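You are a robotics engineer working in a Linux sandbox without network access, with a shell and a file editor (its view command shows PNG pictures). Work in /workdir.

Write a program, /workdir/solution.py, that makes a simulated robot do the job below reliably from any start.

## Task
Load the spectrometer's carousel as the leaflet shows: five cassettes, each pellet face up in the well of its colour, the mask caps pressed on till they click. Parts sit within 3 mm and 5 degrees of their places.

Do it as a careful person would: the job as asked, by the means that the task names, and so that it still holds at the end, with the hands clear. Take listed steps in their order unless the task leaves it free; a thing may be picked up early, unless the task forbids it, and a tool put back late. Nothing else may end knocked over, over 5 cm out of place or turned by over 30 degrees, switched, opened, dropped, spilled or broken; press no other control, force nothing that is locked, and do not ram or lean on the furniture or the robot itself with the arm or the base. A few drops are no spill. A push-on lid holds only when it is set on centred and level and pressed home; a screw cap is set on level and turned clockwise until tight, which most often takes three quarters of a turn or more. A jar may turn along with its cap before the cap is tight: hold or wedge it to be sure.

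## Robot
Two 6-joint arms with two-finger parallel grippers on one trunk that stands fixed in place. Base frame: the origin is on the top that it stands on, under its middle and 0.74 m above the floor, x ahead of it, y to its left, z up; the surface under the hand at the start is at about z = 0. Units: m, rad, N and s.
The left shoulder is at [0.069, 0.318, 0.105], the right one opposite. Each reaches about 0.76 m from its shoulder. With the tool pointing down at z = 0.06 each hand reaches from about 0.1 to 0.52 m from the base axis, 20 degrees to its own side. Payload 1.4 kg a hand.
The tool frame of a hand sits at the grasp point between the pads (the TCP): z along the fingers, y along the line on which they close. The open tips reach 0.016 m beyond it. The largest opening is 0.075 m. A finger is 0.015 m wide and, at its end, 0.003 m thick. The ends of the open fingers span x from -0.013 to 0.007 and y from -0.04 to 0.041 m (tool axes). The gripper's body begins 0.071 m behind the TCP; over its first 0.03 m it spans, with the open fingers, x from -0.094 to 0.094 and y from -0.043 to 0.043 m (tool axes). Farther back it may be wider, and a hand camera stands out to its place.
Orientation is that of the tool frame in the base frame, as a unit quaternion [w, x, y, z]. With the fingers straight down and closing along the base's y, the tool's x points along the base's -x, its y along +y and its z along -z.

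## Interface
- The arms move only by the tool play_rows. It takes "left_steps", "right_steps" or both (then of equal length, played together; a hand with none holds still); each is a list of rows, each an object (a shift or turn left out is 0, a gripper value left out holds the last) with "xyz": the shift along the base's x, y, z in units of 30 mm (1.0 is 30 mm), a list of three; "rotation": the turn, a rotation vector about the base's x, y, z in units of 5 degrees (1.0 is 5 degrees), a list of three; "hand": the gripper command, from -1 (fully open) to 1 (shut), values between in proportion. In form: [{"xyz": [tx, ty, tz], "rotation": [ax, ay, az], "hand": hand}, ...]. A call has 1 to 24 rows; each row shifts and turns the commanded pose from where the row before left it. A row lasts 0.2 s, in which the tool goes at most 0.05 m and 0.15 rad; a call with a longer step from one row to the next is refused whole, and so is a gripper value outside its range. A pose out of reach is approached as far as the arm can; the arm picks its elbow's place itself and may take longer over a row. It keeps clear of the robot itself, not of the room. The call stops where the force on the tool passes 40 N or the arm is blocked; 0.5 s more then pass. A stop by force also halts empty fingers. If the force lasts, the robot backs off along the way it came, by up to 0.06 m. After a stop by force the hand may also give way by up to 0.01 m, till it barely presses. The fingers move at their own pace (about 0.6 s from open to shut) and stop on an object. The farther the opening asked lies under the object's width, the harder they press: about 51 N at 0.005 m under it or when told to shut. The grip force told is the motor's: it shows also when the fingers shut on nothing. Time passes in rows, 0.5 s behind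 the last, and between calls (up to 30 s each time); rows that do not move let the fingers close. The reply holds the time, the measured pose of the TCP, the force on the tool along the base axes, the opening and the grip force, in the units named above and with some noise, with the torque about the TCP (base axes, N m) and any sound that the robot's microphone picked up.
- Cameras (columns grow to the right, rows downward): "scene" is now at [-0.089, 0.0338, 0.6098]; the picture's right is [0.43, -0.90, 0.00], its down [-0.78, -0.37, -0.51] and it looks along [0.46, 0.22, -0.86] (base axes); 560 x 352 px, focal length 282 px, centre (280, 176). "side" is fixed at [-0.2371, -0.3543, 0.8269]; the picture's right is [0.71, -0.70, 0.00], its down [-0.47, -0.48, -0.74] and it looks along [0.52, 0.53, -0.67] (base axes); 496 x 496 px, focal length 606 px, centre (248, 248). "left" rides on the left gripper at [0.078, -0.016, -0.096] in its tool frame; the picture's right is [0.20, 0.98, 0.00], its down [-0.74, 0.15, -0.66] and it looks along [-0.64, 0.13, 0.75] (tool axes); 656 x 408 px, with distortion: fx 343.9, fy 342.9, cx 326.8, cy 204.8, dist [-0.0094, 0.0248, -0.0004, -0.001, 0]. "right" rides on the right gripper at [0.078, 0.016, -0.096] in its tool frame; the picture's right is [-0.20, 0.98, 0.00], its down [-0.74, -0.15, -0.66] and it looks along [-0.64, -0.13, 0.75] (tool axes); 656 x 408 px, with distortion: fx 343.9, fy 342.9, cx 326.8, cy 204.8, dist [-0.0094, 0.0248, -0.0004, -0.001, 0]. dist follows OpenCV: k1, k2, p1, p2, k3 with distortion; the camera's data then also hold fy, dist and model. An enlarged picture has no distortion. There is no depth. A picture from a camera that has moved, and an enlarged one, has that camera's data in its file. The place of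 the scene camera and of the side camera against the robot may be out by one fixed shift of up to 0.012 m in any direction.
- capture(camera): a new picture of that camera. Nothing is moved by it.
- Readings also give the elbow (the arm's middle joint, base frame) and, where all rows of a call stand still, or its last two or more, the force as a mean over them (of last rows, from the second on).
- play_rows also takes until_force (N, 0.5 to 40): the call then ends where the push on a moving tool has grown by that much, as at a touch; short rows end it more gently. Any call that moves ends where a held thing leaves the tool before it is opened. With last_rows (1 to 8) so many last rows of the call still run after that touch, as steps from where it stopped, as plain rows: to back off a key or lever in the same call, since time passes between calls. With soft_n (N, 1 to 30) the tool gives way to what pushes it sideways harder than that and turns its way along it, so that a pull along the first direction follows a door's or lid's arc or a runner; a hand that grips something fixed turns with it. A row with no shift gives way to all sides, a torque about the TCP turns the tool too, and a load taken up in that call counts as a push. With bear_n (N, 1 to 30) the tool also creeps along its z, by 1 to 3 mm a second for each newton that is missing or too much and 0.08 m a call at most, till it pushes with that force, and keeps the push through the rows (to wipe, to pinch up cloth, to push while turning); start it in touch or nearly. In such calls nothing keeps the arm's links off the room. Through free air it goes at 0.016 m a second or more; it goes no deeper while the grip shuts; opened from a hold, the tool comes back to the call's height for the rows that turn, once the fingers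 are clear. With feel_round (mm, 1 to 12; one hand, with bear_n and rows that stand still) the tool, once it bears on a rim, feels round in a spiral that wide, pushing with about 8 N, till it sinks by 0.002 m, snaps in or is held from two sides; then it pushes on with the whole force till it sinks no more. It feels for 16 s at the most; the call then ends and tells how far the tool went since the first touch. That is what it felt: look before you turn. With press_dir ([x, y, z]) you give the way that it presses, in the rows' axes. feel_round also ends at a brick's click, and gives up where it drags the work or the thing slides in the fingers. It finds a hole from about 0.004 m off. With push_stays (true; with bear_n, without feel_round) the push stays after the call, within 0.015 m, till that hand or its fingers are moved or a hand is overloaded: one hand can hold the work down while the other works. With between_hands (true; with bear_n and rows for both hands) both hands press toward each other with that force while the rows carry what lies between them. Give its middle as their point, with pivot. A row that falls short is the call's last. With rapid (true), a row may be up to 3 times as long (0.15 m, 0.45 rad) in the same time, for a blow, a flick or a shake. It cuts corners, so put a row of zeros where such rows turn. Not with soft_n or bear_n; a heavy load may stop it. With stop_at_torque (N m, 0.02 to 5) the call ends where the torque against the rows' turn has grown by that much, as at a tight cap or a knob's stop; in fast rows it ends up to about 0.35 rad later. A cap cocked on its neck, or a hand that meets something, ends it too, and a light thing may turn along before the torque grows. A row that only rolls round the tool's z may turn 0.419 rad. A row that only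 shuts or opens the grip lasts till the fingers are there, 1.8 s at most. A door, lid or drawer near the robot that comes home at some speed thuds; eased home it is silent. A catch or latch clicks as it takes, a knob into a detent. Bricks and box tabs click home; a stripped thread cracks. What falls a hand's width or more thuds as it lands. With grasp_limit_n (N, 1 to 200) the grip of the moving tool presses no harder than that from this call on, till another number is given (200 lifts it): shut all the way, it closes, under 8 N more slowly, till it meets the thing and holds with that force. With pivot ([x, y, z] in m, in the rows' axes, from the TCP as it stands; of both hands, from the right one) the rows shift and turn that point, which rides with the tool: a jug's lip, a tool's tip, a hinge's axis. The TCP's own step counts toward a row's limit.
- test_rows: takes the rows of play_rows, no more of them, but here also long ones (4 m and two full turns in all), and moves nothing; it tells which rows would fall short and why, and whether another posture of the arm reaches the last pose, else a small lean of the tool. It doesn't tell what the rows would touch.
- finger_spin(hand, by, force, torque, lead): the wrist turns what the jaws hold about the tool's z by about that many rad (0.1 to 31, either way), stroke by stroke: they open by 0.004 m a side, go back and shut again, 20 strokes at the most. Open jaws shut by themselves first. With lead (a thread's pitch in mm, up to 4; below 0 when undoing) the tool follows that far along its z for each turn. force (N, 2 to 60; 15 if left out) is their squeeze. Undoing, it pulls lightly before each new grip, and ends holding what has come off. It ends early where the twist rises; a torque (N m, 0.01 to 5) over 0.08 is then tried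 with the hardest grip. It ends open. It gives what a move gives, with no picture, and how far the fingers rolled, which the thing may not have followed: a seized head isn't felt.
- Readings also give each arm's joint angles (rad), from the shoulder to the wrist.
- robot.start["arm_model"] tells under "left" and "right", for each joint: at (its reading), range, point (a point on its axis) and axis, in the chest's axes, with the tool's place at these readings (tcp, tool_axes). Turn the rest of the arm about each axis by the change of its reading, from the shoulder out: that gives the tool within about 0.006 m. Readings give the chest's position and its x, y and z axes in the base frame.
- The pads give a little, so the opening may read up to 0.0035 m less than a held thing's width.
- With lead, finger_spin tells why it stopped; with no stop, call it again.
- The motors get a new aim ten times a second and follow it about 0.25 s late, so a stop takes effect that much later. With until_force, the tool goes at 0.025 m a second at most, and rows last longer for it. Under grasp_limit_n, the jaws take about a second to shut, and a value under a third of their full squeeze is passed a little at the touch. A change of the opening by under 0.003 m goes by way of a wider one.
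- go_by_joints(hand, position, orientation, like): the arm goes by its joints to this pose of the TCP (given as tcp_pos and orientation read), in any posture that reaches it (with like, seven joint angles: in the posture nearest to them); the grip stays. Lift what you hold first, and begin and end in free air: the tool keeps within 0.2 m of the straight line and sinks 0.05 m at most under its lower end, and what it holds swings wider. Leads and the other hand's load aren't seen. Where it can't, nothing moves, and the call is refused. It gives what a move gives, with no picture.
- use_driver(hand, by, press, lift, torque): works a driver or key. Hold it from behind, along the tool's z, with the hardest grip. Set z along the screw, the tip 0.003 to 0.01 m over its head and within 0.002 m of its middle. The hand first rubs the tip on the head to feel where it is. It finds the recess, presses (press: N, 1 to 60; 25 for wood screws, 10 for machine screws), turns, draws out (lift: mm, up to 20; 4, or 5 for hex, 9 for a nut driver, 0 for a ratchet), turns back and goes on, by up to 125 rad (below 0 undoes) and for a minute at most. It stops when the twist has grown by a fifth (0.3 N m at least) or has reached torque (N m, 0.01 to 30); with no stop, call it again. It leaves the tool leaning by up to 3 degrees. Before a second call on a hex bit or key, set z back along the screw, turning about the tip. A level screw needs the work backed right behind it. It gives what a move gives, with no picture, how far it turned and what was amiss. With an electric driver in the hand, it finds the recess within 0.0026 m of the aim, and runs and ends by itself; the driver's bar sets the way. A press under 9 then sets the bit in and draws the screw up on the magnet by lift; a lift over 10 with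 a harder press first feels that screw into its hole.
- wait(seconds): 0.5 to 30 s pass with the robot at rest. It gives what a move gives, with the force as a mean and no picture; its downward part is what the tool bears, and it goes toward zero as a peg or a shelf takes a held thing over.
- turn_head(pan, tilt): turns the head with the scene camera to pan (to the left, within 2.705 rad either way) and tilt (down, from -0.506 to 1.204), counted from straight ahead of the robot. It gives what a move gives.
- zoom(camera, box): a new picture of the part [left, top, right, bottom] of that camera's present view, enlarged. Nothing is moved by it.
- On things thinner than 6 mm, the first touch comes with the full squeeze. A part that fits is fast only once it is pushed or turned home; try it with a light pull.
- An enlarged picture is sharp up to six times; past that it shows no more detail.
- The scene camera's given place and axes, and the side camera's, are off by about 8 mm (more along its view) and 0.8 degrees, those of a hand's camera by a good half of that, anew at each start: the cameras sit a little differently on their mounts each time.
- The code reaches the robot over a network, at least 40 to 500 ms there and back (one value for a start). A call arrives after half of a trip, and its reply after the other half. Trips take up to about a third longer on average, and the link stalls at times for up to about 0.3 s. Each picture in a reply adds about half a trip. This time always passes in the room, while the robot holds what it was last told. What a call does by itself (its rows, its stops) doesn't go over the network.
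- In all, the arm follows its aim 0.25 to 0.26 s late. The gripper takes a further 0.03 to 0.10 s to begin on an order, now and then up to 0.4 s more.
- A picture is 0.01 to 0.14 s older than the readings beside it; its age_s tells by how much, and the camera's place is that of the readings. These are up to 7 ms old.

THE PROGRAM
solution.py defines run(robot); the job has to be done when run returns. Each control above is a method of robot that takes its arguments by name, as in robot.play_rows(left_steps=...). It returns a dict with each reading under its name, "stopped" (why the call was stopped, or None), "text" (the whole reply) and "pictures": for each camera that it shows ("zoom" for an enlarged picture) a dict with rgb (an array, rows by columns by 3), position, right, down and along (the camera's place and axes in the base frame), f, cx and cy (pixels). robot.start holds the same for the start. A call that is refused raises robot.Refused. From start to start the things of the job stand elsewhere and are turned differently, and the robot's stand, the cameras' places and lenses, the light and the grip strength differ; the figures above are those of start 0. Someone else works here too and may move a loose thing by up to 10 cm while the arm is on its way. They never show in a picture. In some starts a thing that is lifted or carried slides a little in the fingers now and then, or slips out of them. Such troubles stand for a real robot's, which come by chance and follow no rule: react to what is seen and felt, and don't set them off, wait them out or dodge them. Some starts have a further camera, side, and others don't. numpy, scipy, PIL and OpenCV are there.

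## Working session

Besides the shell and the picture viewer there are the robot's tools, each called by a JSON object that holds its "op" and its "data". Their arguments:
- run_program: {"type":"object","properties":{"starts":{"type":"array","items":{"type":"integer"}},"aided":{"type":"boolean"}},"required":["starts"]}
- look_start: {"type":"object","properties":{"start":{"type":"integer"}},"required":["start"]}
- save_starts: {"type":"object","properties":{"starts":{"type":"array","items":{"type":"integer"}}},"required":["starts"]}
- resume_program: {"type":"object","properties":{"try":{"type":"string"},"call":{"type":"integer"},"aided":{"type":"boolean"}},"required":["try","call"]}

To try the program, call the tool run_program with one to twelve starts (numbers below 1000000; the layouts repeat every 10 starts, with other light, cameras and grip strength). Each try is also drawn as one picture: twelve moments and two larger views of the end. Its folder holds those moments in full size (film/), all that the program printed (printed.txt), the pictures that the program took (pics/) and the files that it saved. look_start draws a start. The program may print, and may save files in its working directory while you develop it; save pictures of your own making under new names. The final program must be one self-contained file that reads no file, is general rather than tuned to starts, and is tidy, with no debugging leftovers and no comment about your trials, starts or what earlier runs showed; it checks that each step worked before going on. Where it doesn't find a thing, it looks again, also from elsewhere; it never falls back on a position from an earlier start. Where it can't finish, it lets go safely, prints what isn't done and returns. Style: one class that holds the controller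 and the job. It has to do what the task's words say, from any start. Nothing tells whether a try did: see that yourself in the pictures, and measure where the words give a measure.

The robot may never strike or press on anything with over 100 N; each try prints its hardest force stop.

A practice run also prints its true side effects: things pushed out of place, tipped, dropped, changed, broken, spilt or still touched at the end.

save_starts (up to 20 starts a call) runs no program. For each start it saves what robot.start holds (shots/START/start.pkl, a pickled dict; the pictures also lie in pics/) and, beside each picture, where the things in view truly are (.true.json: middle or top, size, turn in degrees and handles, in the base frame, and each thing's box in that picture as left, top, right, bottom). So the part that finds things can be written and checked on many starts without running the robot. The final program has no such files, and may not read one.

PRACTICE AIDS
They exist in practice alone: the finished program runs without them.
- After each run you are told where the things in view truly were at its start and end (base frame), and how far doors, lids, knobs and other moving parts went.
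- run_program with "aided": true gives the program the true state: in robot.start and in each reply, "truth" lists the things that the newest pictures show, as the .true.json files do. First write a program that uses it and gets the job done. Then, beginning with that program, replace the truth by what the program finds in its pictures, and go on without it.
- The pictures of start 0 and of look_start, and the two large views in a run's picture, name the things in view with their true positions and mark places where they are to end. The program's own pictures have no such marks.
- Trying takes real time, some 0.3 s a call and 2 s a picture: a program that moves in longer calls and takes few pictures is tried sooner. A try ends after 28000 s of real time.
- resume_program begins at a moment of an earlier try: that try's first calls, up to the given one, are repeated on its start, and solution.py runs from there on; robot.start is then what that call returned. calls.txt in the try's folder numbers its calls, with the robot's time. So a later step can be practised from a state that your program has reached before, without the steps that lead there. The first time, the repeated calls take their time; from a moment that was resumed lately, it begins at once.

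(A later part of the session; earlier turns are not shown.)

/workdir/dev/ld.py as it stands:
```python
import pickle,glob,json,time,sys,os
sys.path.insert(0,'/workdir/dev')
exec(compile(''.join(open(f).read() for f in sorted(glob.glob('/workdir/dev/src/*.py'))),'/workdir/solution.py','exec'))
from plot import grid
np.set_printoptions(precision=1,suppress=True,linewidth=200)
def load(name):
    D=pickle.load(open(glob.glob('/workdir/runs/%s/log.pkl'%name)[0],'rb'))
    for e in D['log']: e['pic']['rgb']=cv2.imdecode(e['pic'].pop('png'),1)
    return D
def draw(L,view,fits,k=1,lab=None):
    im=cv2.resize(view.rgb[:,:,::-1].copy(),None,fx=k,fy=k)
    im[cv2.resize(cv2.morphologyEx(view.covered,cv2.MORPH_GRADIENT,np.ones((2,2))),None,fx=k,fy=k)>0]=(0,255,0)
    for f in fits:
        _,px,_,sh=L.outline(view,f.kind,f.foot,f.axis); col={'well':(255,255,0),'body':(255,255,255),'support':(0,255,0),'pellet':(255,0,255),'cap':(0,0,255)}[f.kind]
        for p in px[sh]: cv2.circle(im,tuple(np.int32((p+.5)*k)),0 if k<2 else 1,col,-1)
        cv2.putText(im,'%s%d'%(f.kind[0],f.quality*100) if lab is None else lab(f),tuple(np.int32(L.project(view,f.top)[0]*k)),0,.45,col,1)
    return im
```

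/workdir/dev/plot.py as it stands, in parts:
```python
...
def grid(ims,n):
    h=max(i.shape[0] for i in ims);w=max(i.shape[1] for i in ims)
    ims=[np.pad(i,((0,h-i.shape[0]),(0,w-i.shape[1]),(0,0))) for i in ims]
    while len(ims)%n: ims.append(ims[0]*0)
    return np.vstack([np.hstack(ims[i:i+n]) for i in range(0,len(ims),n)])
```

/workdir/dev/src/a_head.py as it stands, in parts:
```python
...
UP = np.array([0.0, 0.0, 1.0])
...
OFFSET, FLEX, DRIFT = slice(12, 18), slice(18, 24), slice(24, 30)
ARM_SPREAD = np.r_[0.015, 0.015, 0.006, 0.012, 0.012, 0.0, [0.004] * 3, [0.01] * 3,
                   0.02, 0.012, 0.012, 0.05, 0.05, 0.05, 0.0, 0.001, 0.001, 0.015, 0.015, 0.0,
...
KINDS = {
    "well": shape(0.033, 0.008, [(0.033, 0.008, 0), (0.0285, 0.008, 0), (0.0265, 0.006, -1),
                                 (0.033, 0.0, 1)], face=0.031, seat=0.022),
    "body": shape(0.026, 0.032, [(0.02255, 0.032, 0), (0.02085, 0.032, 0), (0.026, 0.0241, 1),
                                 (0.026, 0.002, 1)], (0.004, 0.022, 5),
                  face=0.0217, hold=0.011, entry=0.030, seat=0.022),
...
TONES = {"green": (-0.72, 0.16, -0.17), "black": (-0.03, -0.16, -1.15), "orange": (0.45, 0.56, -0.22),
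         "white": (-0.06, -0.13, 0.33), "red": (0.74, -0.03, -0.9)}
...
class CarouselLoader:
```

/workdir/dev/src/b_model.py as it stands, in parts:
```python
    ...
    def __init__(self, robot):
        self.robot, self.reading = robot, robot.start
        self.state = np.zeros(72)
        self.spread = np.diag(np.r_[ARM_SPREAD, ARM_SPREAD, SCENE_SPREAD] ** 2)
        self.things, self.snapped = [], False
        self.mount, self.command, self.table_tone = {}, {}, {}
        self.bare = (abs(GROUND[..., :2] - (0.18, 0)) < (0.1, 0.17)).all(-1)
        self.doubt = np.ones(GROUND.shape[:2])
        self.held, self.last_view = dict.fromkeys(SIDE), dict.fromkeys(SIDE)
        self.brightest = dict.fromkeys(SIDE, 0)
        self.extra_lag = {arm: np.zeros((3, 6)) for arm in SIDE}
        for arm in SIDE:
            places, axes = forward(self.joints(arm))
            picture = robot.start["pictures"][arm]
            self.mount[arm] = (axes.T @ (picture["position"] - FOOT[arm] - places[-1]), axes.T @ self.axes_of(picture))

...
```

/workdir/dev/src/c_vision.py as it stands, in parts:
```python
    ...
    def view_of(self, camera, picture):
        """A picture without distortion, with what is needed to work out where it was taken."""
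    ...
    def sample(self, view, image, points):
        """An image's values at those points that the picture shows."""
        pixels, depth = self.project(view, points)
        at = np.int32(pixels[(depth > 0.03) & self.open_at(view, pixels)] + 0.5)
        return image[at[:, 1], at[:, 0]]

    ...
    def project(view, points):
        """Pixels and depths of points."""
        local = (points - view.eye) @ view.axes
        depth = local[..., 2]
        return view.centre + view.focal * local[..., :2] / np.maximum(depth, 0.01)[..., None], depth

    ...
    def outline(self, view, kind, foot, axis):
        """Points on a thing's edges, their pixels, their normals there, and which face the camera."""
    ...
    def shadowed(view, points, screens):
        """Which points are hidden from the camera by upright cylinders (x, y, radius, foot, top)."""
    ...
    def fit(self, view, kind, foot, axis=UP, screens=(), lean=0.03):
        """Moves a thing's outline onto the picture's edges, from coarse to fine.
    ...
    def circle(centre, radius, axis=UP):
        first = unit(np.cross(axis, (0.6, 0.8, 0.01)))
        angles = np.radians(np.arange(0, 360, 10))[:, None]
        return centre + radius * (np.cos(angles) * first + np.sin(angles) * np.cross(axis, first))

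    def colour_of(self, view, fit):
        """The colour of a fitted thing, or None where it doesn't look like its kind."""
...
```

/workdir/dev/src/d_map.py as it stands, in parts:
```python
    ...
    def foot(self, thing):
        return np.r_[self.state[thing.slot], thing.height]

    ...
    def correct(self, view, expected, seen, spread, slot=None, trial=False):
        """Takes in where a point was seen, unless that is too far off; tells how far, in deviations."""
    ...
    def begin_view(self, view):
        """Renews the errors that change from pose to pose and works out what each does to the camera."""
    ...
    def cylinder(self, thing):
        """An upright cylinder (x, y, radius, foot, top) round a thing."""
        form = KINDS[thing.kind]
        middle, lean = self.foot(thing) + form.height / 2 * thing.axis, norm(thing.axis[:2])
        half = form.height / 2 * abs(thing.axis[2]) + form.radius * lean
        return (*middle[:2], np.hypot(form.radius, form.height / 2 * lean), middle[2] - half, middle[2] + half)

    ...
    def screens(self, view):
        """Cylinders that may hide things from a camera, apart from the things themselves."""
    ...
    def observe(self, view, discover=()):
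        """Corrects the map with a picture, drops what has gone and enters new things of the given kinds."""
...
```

View /workdir/start0/pics/000_side.png

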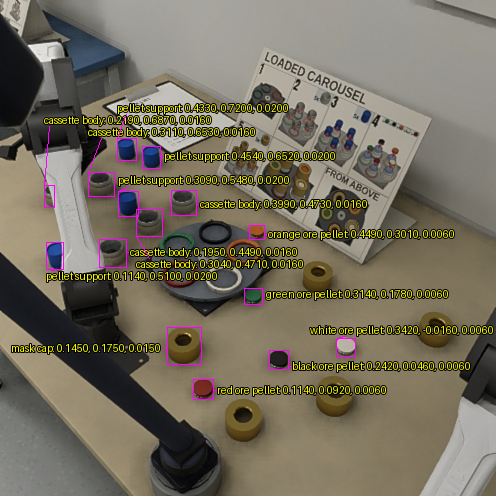

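View /workdir/start0/pics/000_scene.png

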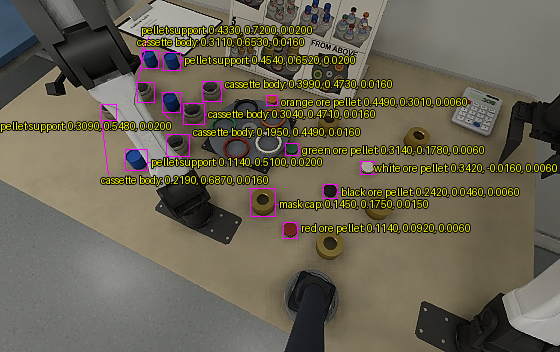

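```bash
cd /workdir/dev; export OMP_NUM_THREADS=1 OPENBLAS_NUM_THREADS=1; cat plot.py lay.py; ls ../shots/10 ../shots/10/pics ../runs/012_start10; python3 - <<'E'
import cv2,glob,numpy as np
from plot import grid
ims=[]
for n in range(10):
    f=glob.glob('/workdir/shots/%d/pics/*scene.png'%n)[0]; im=cv2.imread(f); cv2.putText(im,str(n),(5,25),0,.9,(0,255,255),2); ims.append(im)
cv2.imwrite('/tmp/a.png',grid(ims,3))
E
```

```text
import cv2,numpy as np
def plot(series,w=620,h=220,title='',xy=False):
    im=np.full((h,w,3),255,np.uint8)
    if not xy: series=[(np.arange(len(s)),np.asarray(s)) for s in series]
    xs=np.concatenate([s[0] for s in series]);ys=np.concatenate([s[1] for s in series])
    x0,x1,y0,y1=xs.min(),xs.max()+1e-9,ys.min(),ys.max()+1e-9
    f=lambda x,y:(int(45+(x-x0)/(x1-x0)*(w-55)),int(h-20-(y-y0)/(y1-y0)*(h-35)))
    for y in np.linspace(y0,y1,5):
        cv2.line(im,f(x0,y),f(x1,y),(225,225,225)); cv2.putText(im,'%.3g'%y,(0,f(x0,y)[1]+4),0,.38,(0,0,0))
    for x in np.linspace(x0,x1,6): cv2.putText(im,'%.3g'%x,(f(x,y0)[0]-15,h-4),0,.38,(0,0,0))
    for s,c in zip(series,[(255,0,0),(0,0,255),(0,160,0),(200,0,200),(0,160,200),(0,0,0)]*9):
        P=[f(a,b) for a,b in zip(*s)]
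        for u,v in zip(P,P[1:]): cv2.line(im,u,v,c,1,cv2.LINE_AA)
        for u in P: cv2.circle(im,u,2,c,-1)
    cv2.putText(im,title,(50,12),0,.45,(0,0,0)); return im
def grid(ims,n):
    h=max(i.shape[0] for i in ims);w=max(i.shape[1] for i in ims)
    ims=[np.pad(i,((0,h-i.shape[0]),(0,w-i.shape[1]),(0,0))) for i in ims]
    while len(ims)%n: ims.append(ims[0]*0)
    return np.vstack([np.hstack(ims[i:i+n]) for i in range(0,len(ims),n)])
import pickle,numpy as np,cv2,json,glob
from base0 import *
from plot import grid
ims=[]
for i in range(10):
    s=pickle.load(open('../shots/%d/start.pkl'%i,'rb')); p=s['pictures']['scene']
    k=.004; X,Y=np.meshgrid(np.arange(1.1,-.5,-k),np.arange(1.2,-1.2,-k),indexing='ij')
    P=np.dstack([X,Y,0*X]); u=proj({a:np.array(b) for a,b in p.items() if a!='model'},P).astype(np.float32); u[((P-p['position'])@p['along'])<0]=-1
    im=cv2.remap(p['rgb'][:,:,::-1].copy(),u[...,0],u[...,1],cv2.INTER_LINEAR)
    px=lambda x,y:(int((1.2-y)/k),int((1.1-x)/k))
    T={}
    for f in glob.glob('../shots/%d/pics/*.true.json'%i)+glob.glob('../shots/%d/pics/*.true.json'%(i+10)):
        for t in json.load(open(f))['things']: T[tuple(t['centre'][:2])]=t['name']
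    for c,n in T.items(): cv2.circle(im,px(*c),6,{'cassette body':(255,255,255),'pellet support':(255,128,0),'mask cap':(0,255,255)}.get(n,(255,0,255)),1)
    for y in(.3,-.3):
        cv2.circle(im,px(.06,y),3,(0,0,255),-1); cv2.circle(im,px(.06,y),int(.68/k),(0,0,255),1)
    cv2.putText(im,'%d n=%d'%(i,len(T)),(5,20),0,.6,(0,255,0),2); ims.append(im)
cv2.imwrite('../m.png',grid(ims,3))
../runs/012_start10:
calls.txt
film
film.png
log.pkl
pics
printed.txt
solution.py

../shots/10:
pics
start.pkl

../shots/10/pics:
000_left.json
000_left.png
000_left.true.json
000_right.json
000_right.png
000_right.true.json
000_scene.json
000_scene.png
000_scene.true.json
000_side.json
000_side.png
000_side.true.json
```

View /tmp/a.png

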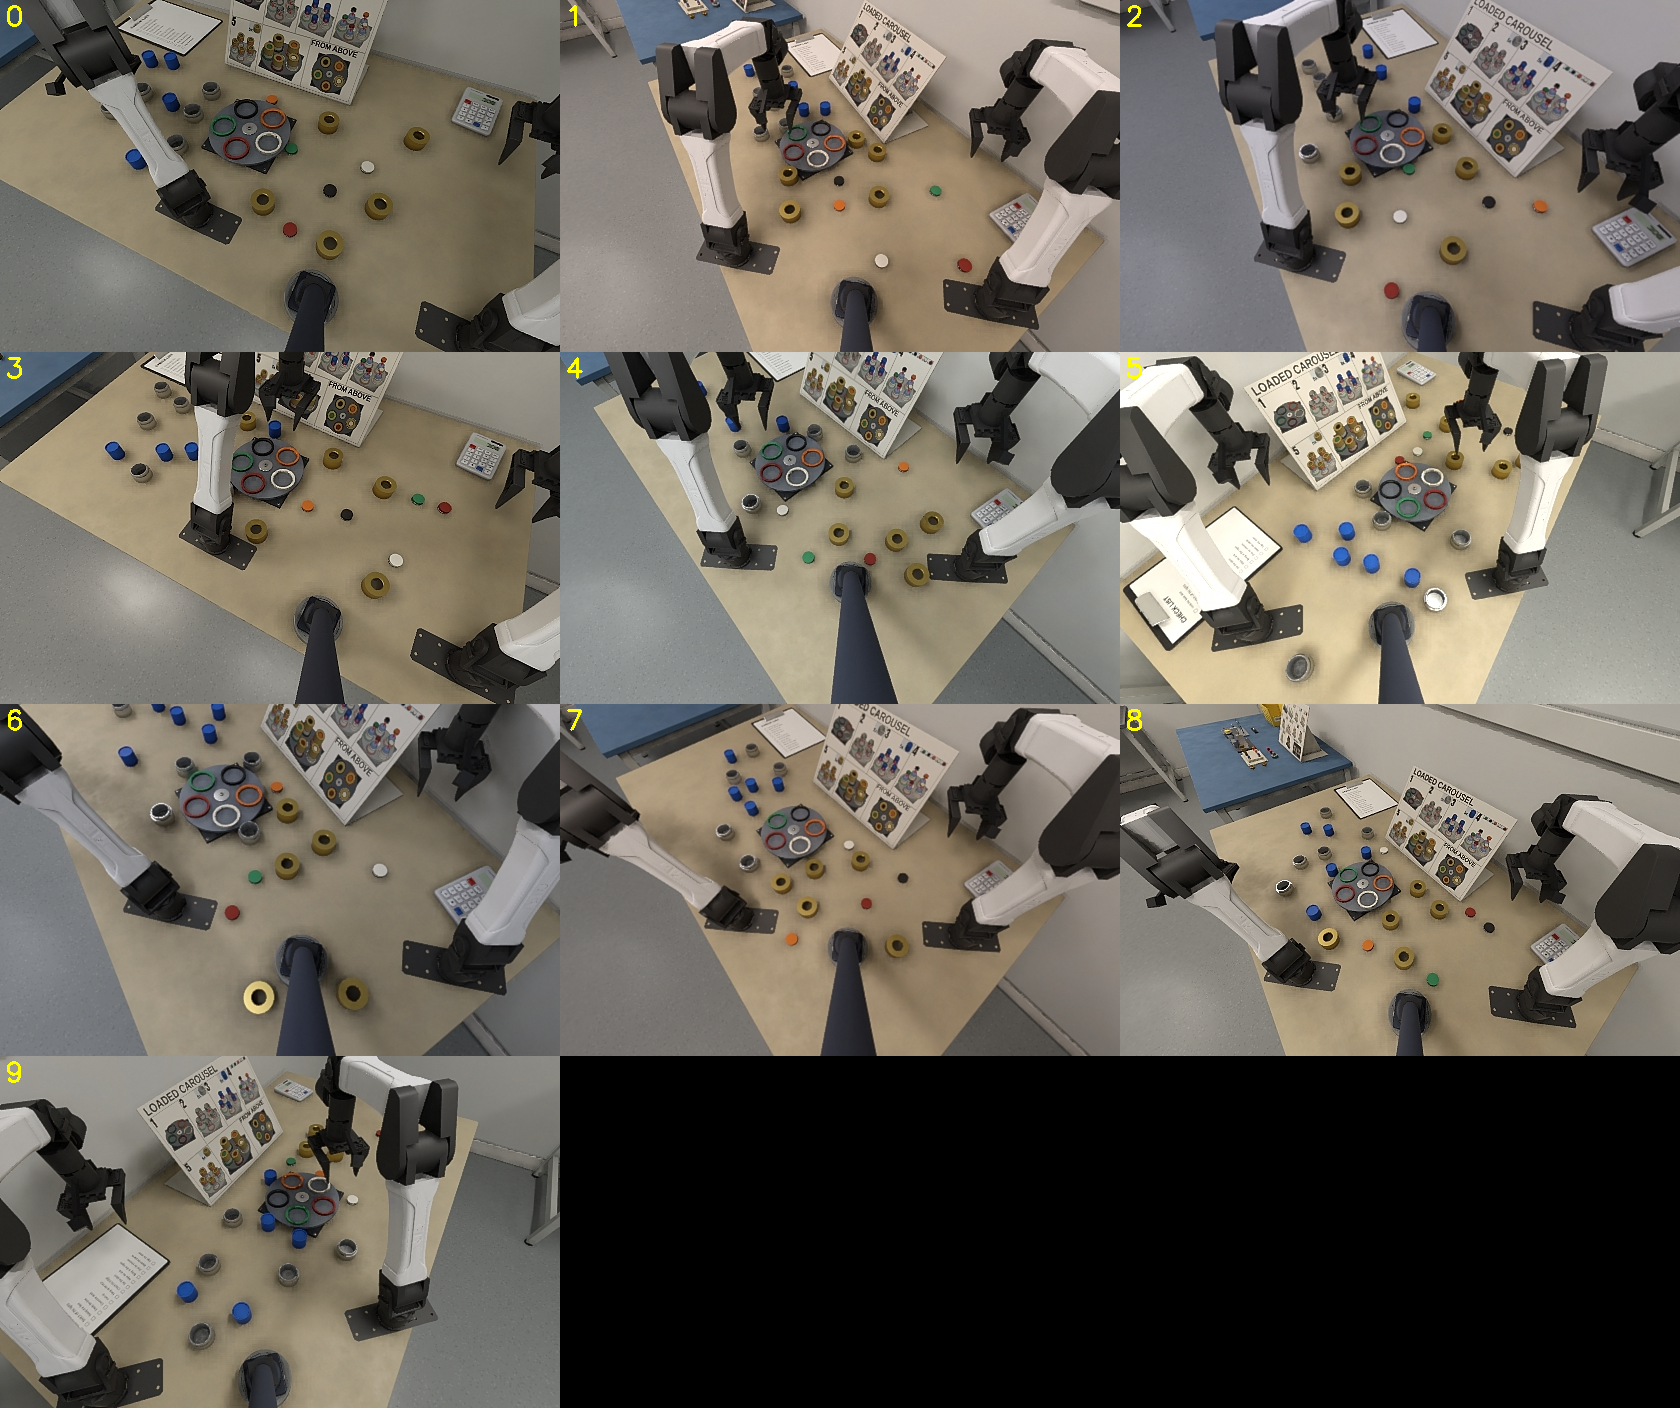

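```bash
cd /workdir/dev; export OMP_NUM_THREADS=1 OPENBLAS_NUM_THREADS=1; sed -i 's/self.brightest = dict.fromkeys(SIDE, 0)/self.brightest = dict.fromkeys(SIDE, -9.0)/' src/b_model.py; sed -i 's/0.012, 0.012, 0.0, \[0.004\] \* 3, \[0.01\] \* 3,/0.012, 0.012, 0.0, 0.004, 0.004, 0.006, [0.01] * 3,/' src/a_head.py; time python3 to.py 13 14 15 16 17 18 19
```

```text
== 13
 12 lost [('well', 'green', [0.295, 0.363]), ('well', 'white', [0.297, 0.23])]
 count [5, 2, 5, 5, 5] scores 3444444444344444444211 miss [('cassette body', [0.194, 0.365]), ('cassette body', [0.448, 0.783]), ('cassette body', [0.304, 0.731])]
 res med 0.5 max 2.1 scale 0.9983 rot 0.02 shift (-1.6+4.5j) t 49
 left base (11.8+0.3j) z -3.1 tilt [ 0.1 -0.9] off [-0.1  0.5 -0.1  2.6 -0.2  0.2] flex [ 0.8  0.  12.1 -1.8] mount [ 1.6 -4.   2.8] [ 0.  -0.2  0.3]
== 14
 9 lost [('pellet', 'green', [0.071, 0.115])]
 12 lost [('well', 'orange', [0.383, 0.133])]
 count [5, 5, 5, 5, 5] scores 4444443444443444444433332 miss []
 res med 0.4 max 2.0 scale 1.0003 rot -0.04 shift (-6.3-0.7j) t 48
 left base (7.8-2.5j) z 1.5 tilt [ 0.1 -1.4] off [-0.   1.   0.1  1.3 -0.6  3. ] flex [ 0.8  0.2 25.4  1.9] mount [-5.  -5.2  0. ] [ 0.4  0.5 -0.8]
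== 15
 12 lost [('well', 'orange', [0.446, -0.117]), ('well', 'black', [0.387, -0.056])]
 count [4, 5, 5, 3, 4] scores 444444244444444444422 miss [('orange ore pellet', [0.754, -0.403]), ('black ore pellet', [0.566, -0.515])]
 res med 0.5 max 0.9 scale 0.9988 rot -0.26 shift (-9.4-3.3j) t 49
 right base (-3.9-0.2j) z 2.5 tilt [ 0.2 -1. ] off [ 0.6  0.6  0.2 -1.8  1.2  2.4] flex [ 0.9  0.1 12.4 -1.4] mount [ 0.4 -1.1  1.1] [ 0.1  0.1 -0.3]
== 16
 12 lost [('well', 'green', [0.412, 0.342])]
 13 lost [('well', 'black', [0.447, 0.266])]
 25 lost [('well', 'black', [0.444, 0.266])]
 count [4, 5, 5, 4, 5] scores 44444444444444424421434 miss [('black ore pellet', [0.117, 0.352])]
 res med 0.6 max 2.4 scale 0.9990 rot -0.12 shift (-10.5-3.1j) t 43
 left base (-11.8-0.6j) z 0.3 tilt [-0.2 -0.7] off [-0.   0.4  0.1 -3.2 -0.2  0.2] flex [0.2 0.1 9.1 1.2] mount [ 3.8  1.  -6.1] [ 0.3 -0.1  0.4]
== 17
 9 lost [('cap', 'plain', [0.102, 0.113])]
 12 lost [('support', 'plain', [0.513, 0.439]), ('support', 'plain', [0.447, 0.36]), ('well', 'white', [0.301, 0.164]), ('well', 'orange', [0.375, 0.126])]
 20 lost [('support', 'plain', [0.571, 0.291])]
 26 lost [('well', 'orange', [0.372, 0.126])]
 count [5, 5, 5, 5, 5] scores 4444444443344444432444411 miss [('pellet support', [0.572, 0.297])]
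 res med 0.8 max 2.4 scale 0.9972 rot 0.02 shift (2.4+5.3j) t 58
 left base (-1.2-1.3j) z 0.8 tilt [ 0.1 -0.6] off [-0.4 -0.1  0.1 -0.6 -1.5 -1.6] flex [ 0.7  0.2 17.5  2.8] mount [-1.2  1.1  7.1] [ 0.3  0.1 -0.2]
== 18
 12 lost [('well', 'orange', [0.38, 0.126]), ('pellet', 'black', [0.264, -0.228])]
 count [5, 5, 5, 5, 5] scores 4444444443444433444434341 miss []
 res med 0.9 max 2.4 scale 0.9975 rot 0.06 shift (-3.5+5.7j) t 57
 left base (22.7-0.5j) z -5.1 tilt [ 0.6 -0.3] off [-0.6 -0.  -0.4  6.2 -0.7  3.1] flex [ 0.8 -0.4 25.2  2.8] mount [-1.3  3.1 -3.1] [-0.1 -0.4 -0.3]
== 19
 12 lost [('support', 'plain', [0.219, 0.132])]
 14 lost [('pellet', 'black', [0.431, -0.51])]
 count [5, 5, 5, 5, 5] scores 4442344444444444244434231 miss []
 res med 0.6 max 2.3 scale 1.0014 rot 0.01 shift (0.4+5.5j) t 45
 right base (8.6+5.7j) z -0.4 tilt [ 0.3 -0.9] off [ 0.9  0.4  0.1  1.7  3.4 -2.5] flex [ 1.1  0.1 15.4  0.3] mount [-1.2  3.8 -2.9] [ 0.  -0.3  0.7]
real	3m16.640s
user	5m33.978s
sys	0m6.259s
```

View /tmp/o16.png

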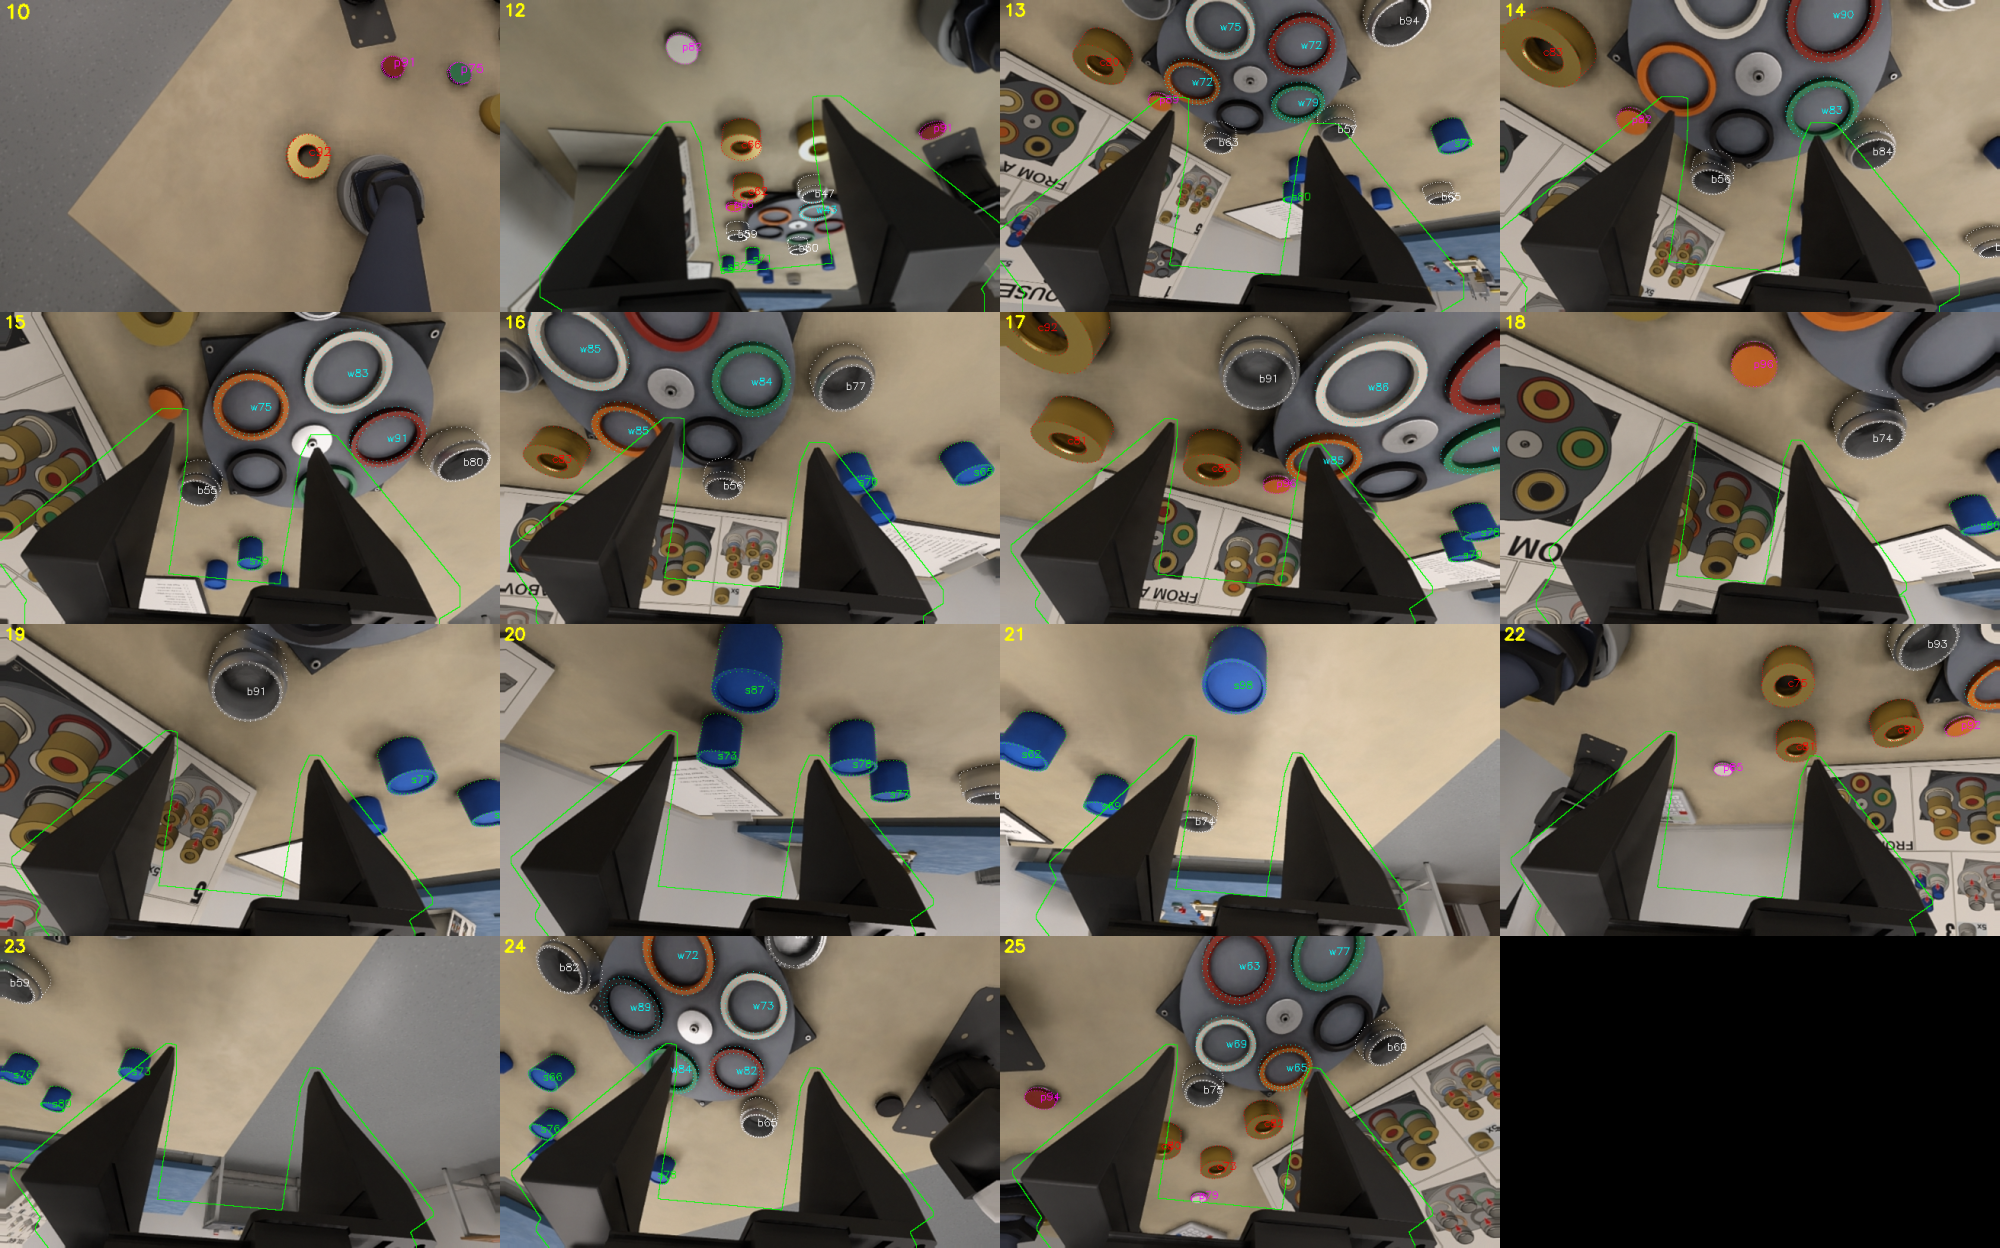

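```bash
cd /workdir/dev; export OMP_NUM_THREADS=1 OPENBLAS_NUM_THREADS=1; cat > tm.py <<'E'
from ld import *
import multiprocessing as mp
np.set_printoptions(precision=2,suppress=True,linewidth=200)
def one(n):
    D=load('012_start%d'%n); L=CarouselLoader(Record(start=D['start'])); L.__dict__.update(pickle.load(open('/tmp/L%d.pkl'%n,'rb'))); L.last_view=dict.fromkeys(['left','right','scene']); out=[]; T=[]
    for i,e in enumerate(D['log']):
        if e['tag']=='wide': continue
        L.reading=e['r']; v=L.view_of(e['cam'],e['pic']); L.begin_view(v); v.screens=L.screens(v)
        for x in L.things:
            if x.kind not in('well','pellet'): continue
            form=KINDS[x.kind]; d=L.project(v,L.top(x))[1]
            if not .04<d<v.focal[0]*form.radius/6.5: continue
            pts,_,_,sh=L.outline(v,x.kind,L.foot(x),UP); scr=v.screens+[L.cylinder(o) for o in L.things if o is not x]
            if np.mean(sh&~L.shadowed(v,pts,scr))<.8: continue
            f=L.fit(v,x.kind,L.foot(x),UP,scr)
            if not f or f.quality<.5: continue
            face=L.sample(v,v.tone,L.circle(f.top,form.face))
            if len(face)<8: continue
            c=L.colour_of(v,f); T.append((n,i,e['cam'],x.kind,x.colour,c,np.median(face,0),np.median(abs(face[:,2]-np.median(face[:,2]))),f.quality))
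    return T
if __name__=='__main__':
    with mp.Pool(2) as p: T=sum(p.map(one,range(10,20)),[])
    pickle.dump(T,open('/tmp/T.pkl','wb'))
    for k in('well','pellet'):
        for c in TONES:
            R=[t for t in T if t[3]==k and t[4]==c]; M=np.array([t[6] for t in R]); print(k,c,len(R),'ok',sum(t[5]==c for t in R),'pct',*np.percentile(M,[0,5,50,95,100],axis=0).T,'mad',np.percentile([t[7] for t in R],[50,95,100]))
E
python3 tm.py
```

```text
well green 40 ok 39 pct [-0.83 -0.81 -0.72 -0.53 -0.33] [0.06 0.1  0.17 0.2  0.21] [-0.36 -0.29 -0.16 -0.09 -0.06] mad [0.02 0.07 0.12]
well black 59 ok 59 pct [-0.07 -0.06 -0.02 -0.    0.03] [-0.21 -0.19 -0.15 -0.11 -0.04] [-1.52 -1.49 -1.26 -1.06 -0.94] mad [0.06 0.13 0.18]
well orange 50 ok 42 pct [0.21 0.29 0.45 0.52 0.53] [0.11 0.18 0.61 0.75 0.8 ] [-0.58 -0.5  -0.33 -0.19 -0.16] mad [0.04 0.07 0.12]
well white 63 ok 63 pct [-0.15 -0.12 -0.05 -0.04 -0.03] [-0.21 -0.15 -0.12 -0.09 -0.08] [0.14 0.16 0.28 0.39 0.48] mad [0.01 0.05 0.09]
well red 48 ok 47 pct [0.43 0.49 0.75 0.89 0.91] [-0.11 -0.07 -0.03  0.04  0.07] [-1.22 -1.17 -0.93 -0.64 -0.52] mad [0.05 0.1  0.15]
pellet green 45 ok 38 pct [-0.82 -0.81 -0.74 -0.69 -0.57] [0.16 0.16 0.18 0.22 0.22] [-0.42 -0.28 -0.15 -0.09 -0.05] mad [0.01 0.06 0.08]
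pellet black 39 ok 34 pct [-0.06 -0.05 -0.02 -0.    0.  ] [-0.18 -0.17 -0.14 -0.12 -0.09] [-1.39 -1.24 -1.12 -1.   -0.94] mad [0.02 0.05 0.06]
pellet orange 44 ok 41 pct [0.33 0.42 0.49 0.54 0.57] [0.55 0.62 0.67 0.73 0.81] [-0.68 -0.53 -0.29 -0.19 -0.17] mad [0.01 0.04 0.06]
pellet white 58 ok 58 pct [-0.12 -0.12 -0.05 -0.03 -0.03] [-0.2  -0.19 -0.13 -0.09 -0.08] [0.13 0.17 0.29 0.38 0.39] mad [0.   0.02 0.02]
pellet red 42 ok 38 pct [0.71 0.74 0.8  0.85 0.86] [-0.03 -0.02  0.01  0.02  0.05] [-1.13 -1.09 -0.97 -0.86 -0.82] mad [0.02 0.04 0.07]
```

```bash
cd /workdir/dev; export OMP_NUM_THREADS=1 OPENBLAS_NUM_THREADS=1; cat > tm.py <<'E'
from ld import *
import multiprocessing as mp
np.set_printoptions(precision=2,suppress=True,linewidth=200)
def one(n):
    D=load('012_start%d'%n); L=CarouselLoader(Record(start=D['start'])); L.__dict__.update(pickle.load(open('/tmp/L%d.pkl'%n,'rb'))); L.last_view=dict.fromkeys(['left','right','scene']); out=[]; T=[]
    for i,e in enumerate(D['log']):
        if e['tag']=='wide' or i==12: continue
        L.reading=e['r']; v=L.view_of(e['cam'],e['pic']); L.observe(v)
        for x in L.things:
            form=KINDS[x.kind]; d=L.project(v,L.top(x))[1]
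            if not .04<d<v.focal[0]*form.radius/6.5: continue
            pts,_,_,sh=L.outline(v,x.kind,L.foot(x),UP); scr=v.screens+[L.cylinder(o) for o in L.things if o is not x]
            share=np.mean(sh&~L.shadowed(v,pts,scr))
            if share<.6: continue
            f=L.fit(v,x.kind,L.foot(x),UP,scr)
            if not f: continue
            c=L.colour_of(v,f); s=L.correct(v,L.top(x),f.top,f.spread,x.slot,trial=True); seen=any(x is y for y in v.seen)
            im=None
            if not seen:
                u=L.project(v,L.foot(x)+UP*form.height/2)[0]; k=v.focal[0]*form.radius/d*2; im=draw(L,v,[f],3,lambda f:'')
                im=cv2.resize(cv2.getRectSubPix(im,(int(k*6),int(k*6)),tuple(u*3)),(130,130),interpolation=cv2.INTER_AREA); cv2.putText(im,'%d/%d q%d s%.0f %s'%(n,i,f.quality*100,s,(c or '-')[0]),(0,10),0,.38,(0,255,255))
            T.append((n,i,e['cam'],x.kind,x.colour,c,f.quality,s,seen,share,v.focal[0]*form.radius/d,im))
    return T
if __name__=='__main__':
    with mp.Pool(2) as p: T=sum(p.map(one,range(10,20)),[])
    for k in KINDS:
        for c in list(TONES)+['plain']:
            R=[t for t in T if t[3]==k and t[4]==c]
            if R: print(k,c,len(R),'seen',sum(t[8] for t in R),'colour ok',sum(t[5]==c for t in R),'q',np.percentile([t[6] for t in R],[0,5,25,50,95]),'s',np.percentile([t[7] for t in R],[50,90,99]))
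    cv2.imwrite('/tmp/a.png',grid([t[-1] for t in sorted(T,key=lambda t:t[3]) if t[-1] is not None],14))
E
python3 tm.py
```

```text
well green 64 seen 62 colour ok 64 q [0.66 0.71 0.75 0.78 0.94] s [0.25 0.48 0.57]
well black 66 seen 65 colour ok 66 q [0.45 0.7  0.78 0.83 0.92] s [0.34 0.57 0.67]
well orange 59 seen 56 colour ok 57 q [0.55 0.63 0.68 0.72 0.87] s [0.36 0.69 1.11]
well white 71 seen 71 colour ok 71 q [0.6  0.64 0.72 0.8  0.9 ] s [0.31 0.56 1.22]
well red 53 seen 52 colour ok 52 q [0.54 0.57 0.67 0.74 0.89] s [0.41 0.61 0.79]
body plain 220 seen 220 colour ok 220 q [0.41 0.53 0.64 0.69 0.93] s [0.43 1.25 2.58]
support plain 247 seen 242 colour ok 243 q [0.06 0.63 0.69 0.74 0.9 ] s [0.32 0.57 1.22]
pellet green 46 seen 39 colour ok 39 q [0.65 0.75 0.82 0.88 0.98] s [0.22 0.52 0.76]
pellet black 37 seen 34 colour ok 34 q [0.65 0.74 0.84 0.91 0.98] s [0.56 0.82 1.31]
pellet orange 46 seen 43 colour ok 43 q [0.57 0.64 0.79 0.89 1.  ] s [0.37 0.57 0.94]
pellet white 60 seen 59 colour ok 59 q [0.7  0.74 0.79 0.82 0.9 ] s [0.36 0.7  1.06]
pellet red 45 seen 41 colour ok 41 q [0.6  0.68 0.79 0.84 0.96] s [0.39 0.81 0.96]
cap plain 232 seen 232 colour ok 232 q [0.53 0.63 0.72 0.78 0.89] s [0.44 0.82 1.37]
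```

View /tmp/a.png

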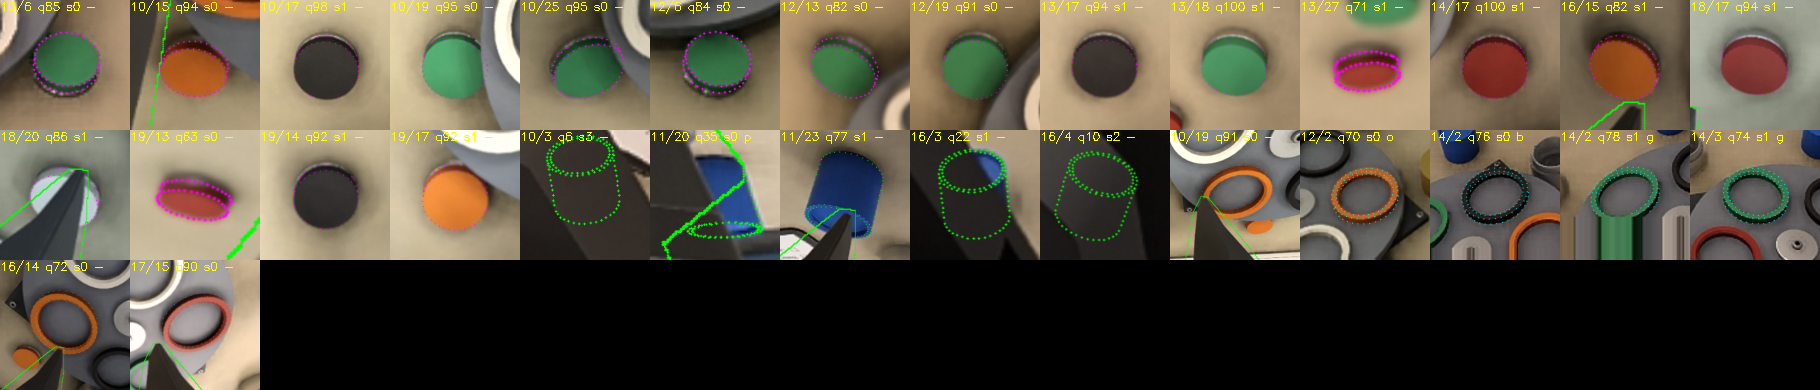

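```bash
cd /workdir; ls runs; cat runs/010*/printed.txt | cut -c1-200 | head -120
```

```text
002_start0
003_start0
004_start0
005_start0
006_start0
007_start0
008_start0
009_start0
010_start0
011_start11
012_start10
012_start11
012_start12
012_start13
012_start14
012_start15
012_start16
012_start17
012_start18
012_start19
sync p [244.8 546.  133.4] tilt 18.2 lag [ -3.2  -6.6  24.8 -51.6 -15.7 -80.9] F [0.1, 4.2, 3.9] op 0.0752 0.0 t 1.4
===== sup
  settle [1.1 1.2 5.4] [-2.2  0.1  3.3] [-0.1 -0.   2.6]
  settle [1.5 2.2 4.5] [-1.1  0.4 -0. ]
down p [ 82.7 860.5  45.6] tilt 64.9 lag [  0.   25.   12.4 -10.9 -15.5   6.2] F [-0.3, -0.7, 4.3] op 0.0 39.7 t 30.2
   tip z 35.784232217757996
  drag 8 tip [ -0.3 -17.3  37.2] part [-1. -3.  3.] 14 [0.4, 6.9, -2.7]
 after [0.1 0.9 0. ] 0
  settle [-0.1  1.5  7.1] [-2.7  1.3  5.1] [-1.2  1.3  3.6]
down p [ 84.2 868.4  44.4] tilt 65.3 lag [  7.4  34.5   9.8 -10.6  13.5   6.2] F [1.3, 1.0, 5.0] op 0.0 39.0 t 40.1
   tip z 34.57034743660361
  drag 8 tip [-1.5 -5.1 36.1] part [ 0. -3.  0.] 0 [2.4, 7.8, -3.2]
  drag 16 tip [ -0.2 -13.1  37.3] part [-2. -8.  0.] 2 [0.4, 8.6, -2.0]
  drag 24 tip [ -1.1 -21.   36.4] part [ -3. -14.   0.] 3 [-0.1, 8.1, -2.1]
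  drag 32 tip [ -1.3 -28.4  36. ] part [ -3. -19.   1.] 6 [0.6, 7.7, -3.5]
 after [0.1 0.9 0. ] 0
  settle [-0.8  2.7  8.1] [-1.4  0.7  2. ] [-0.2  1.   1.2]
down p [ 79.4 857.6  44.3] tilt 65.2 lag [  6.4  33.1  11.2 -13.1  16.9  -2. ] F [0.9, -0.4, 4.9] op 0.0 38.8 t 53.7
   tip z 34.48371422655069
  drag 8 tip [ 3.1  5.1 36.2] part [ 0. -2.  0.] 0 [1.3, 8.0, -2.4]
  drag 16 tip [-0.4 -2.5 36.1] part [-1. -6.  0.] 0 [-0.2, 7.1, -4.0]
  drag 24 tip [ -0.3 -10.2  36.8] part [ -2. -11.   0.] 0 [-0.9, 6.6, -2.8]
  drag 32 tip [ -0.7 -19.6  35.8] part [ -3. -17.   0.] 0 [-0.2, 7.0, -3.3]
 after [0.1 0.8 0. ] 0
===== body
  settle [2.3 1.3 3. ] [-1.2 -0.7  0.8] [0.6 0.8 1.5]
  settle [0.5 4.4 4.1] [ 0.4  0.8 -1.2]
down p [ 85.3 857.7  38.5] tilt 65.2 lag [ -1.   30.  -23.7  -5.8  17.  -13.3] F [-1.0, -7.3, 4.4] op 0.0001 32.6 t 109.9
   tip z 28.631366388921908
  drag 8 tip [  0.5 -14.9  29.8] part [-1. -6.  0.] 0 [0.7, 7.5, -3.5]
  drag 16 tip [ -1.6 -22.4  29.7] part [ -1. -10.   0.] 0 [0.1, 7.9, -3.1]
  drag 24 tip [ -1.6 -30.4  31.5] part [ -2. -16.   0.] 0 [0.0, 8.1, -4.1]
  drag 32 tip [ -1.5 -37.8  31.7] part [ -3. -20.   0.] 0 [-0.5, 8.1, -3.1]
 after [0.1 0.9 0. ] 0
  settle [-1.7  3.1  6.6] [-0.7  0.8 -0.6]
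down p [ 83.2 848.3  36.5] tilt 65.8 lag [ 5.2 28.9 -1.  -2.4 10.8  8.9] F [0.3, -3.5, 4.8] op 0.0001 32.5 t 122.1
   tip z 26.676293481532046
  drag 8 tip [ 1.3 -5.6 28.1] part [ 0. -3.  0.] 0 [1.0, 8.3, -2.2]
  drag 16 tip [ -0.3 -13.2  28.4] part [-1. -8.  0.] 0 [-0.8, 6.2, -2.5]
  drag 24 tip [ -1.2 -20.3  29.2] part [ -2. -13.   0.] 0 [0.3, 7.3, -4.0]
  drag 32 tip [ -2.9 -29.1  28.9] part [ -3. -19.   0.] 1 [0.3, 7.4, -2.5]
 after [0.1 0.8 0. ] 0
  settle [-1.3  4.5  9.7] [-0.3  1.8  1.1] [ 0.5  0.3 -1.1]
down p [ 81.  837.7  35.8] tilt 65.4 lag [  6.7  32.7 -18.3  -6.9  11.9  -2. ] F [0.3, -6.7, 4.2] op 0.0001 31.8 t 136.2
   tip z 25.952751888739364
  drag 8 tip [-1.7  4.9 27.6] part [-1. -3.  0.] 0 [2.0, 7.0, -2.7]
  drag 16 tip [ 0.5 -2.6 27.3] part [-1. -7.  0.] 0 [-0.4, 7.5, -2.5]
  drag 24 tip [ -1.9 -12.9  28.8] part [ -1. -12.   0.] 0 [0.2, 6.6, -3.8]
  drag 32 tip [ -2.6 -19.6  28.7] part [ -2. -16.   0.] 0 [-1.5, 7.7, -3.4]
 after [0.1 0.8 0. ] 0
===== pel
  settle [ 0.1 -0.5 -0.3]
  settle [2.6 0.6 4.6] [-0.3 -0.4  1.6] [ 0.2 -0.3 -0.2]
down p [ 83.7 854.8  20.3] tilt 64.7 lag [ -9.   25.1  15.4 -18.2 -18.    9.7] F [-0.1, 0.6, 4.8] op 0.0 37.8 t 201.0
   tip z 10.46198659924738
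  drag 8 tip [ -2.5 -13.9  12.4] part [0. 0. 0.] 0 [0.0, 7.8, -4.7]
  drag 16 tip [ -1.6 -24.8   7.2] part [0. 0. 0.] 0 [-0.6, 7.8, -4.2]
  drag 24 tip [ -2.5 -32.8   6.7] part [0. 0. 0.] 0 [0.5, 7.2, -4.3]
  drag 32 tip [ -3.1 -41.4   7.8] part [0. 0. 0.] 0 [0.5, 7.1, -4.4]
 after [0.1 0.9 0. ] 0
  settle [-1.7  3.8  4.5] [-0.2  1.9 -0.7] [ 0.1  1.4 -0.5]
down p [ 85.9 863.3  20.1] tilt 65.7 lag [  8.1  31.3 -19.4   0.7  15.9  11.7] F [0.5, -7.6, 4.5] op 0.0 37.6 t 214.5
   tip z 10.248918452791612
  drag 8 tip [-1.3 -5.7 11.8] part [ 0. -2.  0.] 0 [1.0, 8.0, -3.9]
  drag 16 tip [ -0.9 -13.6  12.1] part [-1. -3.  0.] 0 [-0.2, 6.5, -3.4]
  drag 24 tip [ -0.5 -22.7   5.4] part [-1. -3.  0.] 0 [-0.2, 7.3, -3.7]
  drag 32 tip [ -2.6 -32.5   2.1] part [-1. -3.  0.] 0 [-0.8, 7.4, -4.9]
 after [0.1 0.9 0. ] 0
  settle [-1.5 -0.   3.5] [0.4 1.2 3.5] [-1.4  1.1  3.6]
down p [ 83.4 871.4  19.7] tilt 65.0 lag [  6.   32.7  22.4 -26.4  16.4  10.3] F [1.4, -0.1, 4.5] op 0.0 38.4 t 228.0
   tip z 9.908308356658367
  drag 8 tip [ 2.5  5.6 11.9] part [ 0. -1.  0.] 0 [0.2, 8.2, -2.6]
  drag 16 tip [-0.5 -3.3 10.6] part [-1. -3.  0.] 0 [0.0, 7.2, -4.4]
  drag 24 tip [ -1.5 -11.5  11.7] part [-1. -6.  0.] 0 [-0.1, 7.8, -2.9]
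  drag 32 tip [ -1.5 -19.5  11.3] part [-1. -7.  0.] 0 [-0.8, 7.2, -3.9]
 after [0.1 0.9 0. ] 0
```

```bash
cd /workdir; ls runs/010*/pics | tr '\n' ' '; cd dev; python3 - <<'E'
import cv2,glob
from plot import grid
F=sorted(glob.glob('/workdir/runs/010*/pics/*.png'))
ims=[cv2.resize(cv2.imread(f),(400,250)) for f in F if 'zoom' in f]
cv2.imwrite('/tmp/a.png',grid(ims[:16],4))
E
```

```text
000_left.json 000_left.png 000_right.json 000_right.png 000_scene.json 000_scene.png 000_side.json 000_side.png 003_scene.json 003_scene.png 016_left.json 016_left.png 019_left.json 019_left.png 025_zoom.json 025_zoom.png 026_left.json 026_left.png 028_zoom.json 028_zoom.png 036_zoom.json 036_zoom.png 037_left.json 037_left.png 044_zoom.json 044_zoom.png 051_zoom.json 051_zoom.png 052_left.json 052_left.png 058_zoom.json 058_zoom.png 085_left.json 085_left.png 088_left.json 088_left.png 094_zoom.json 094_zoom.png 095_left.json 095_left.png 101_zoom.json 101_zoom.png 106_zoom.json 106_zoom.png 107_left.json 107_left.png 113_zoom.json 113_zoom.png 120_zoom.json 120_zoom.png 121_left.json 121_left.png 127_zoom.json 127_zoom.png 153_left.json 153_left.png 155_left.json 155_left.png 162_zoom.json 162_zoom.png 163_left.json 163_left.png 169_zoom.json 169_zoom.png 175_zoom.json 175_zoom.png 176_left.json 176_left.png 182_zoom.json 182_zoom.png 188_zoom.json 188_zoom.png 189_left.json 189_left.png 195_zoom.json 195_zoom.png 
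```

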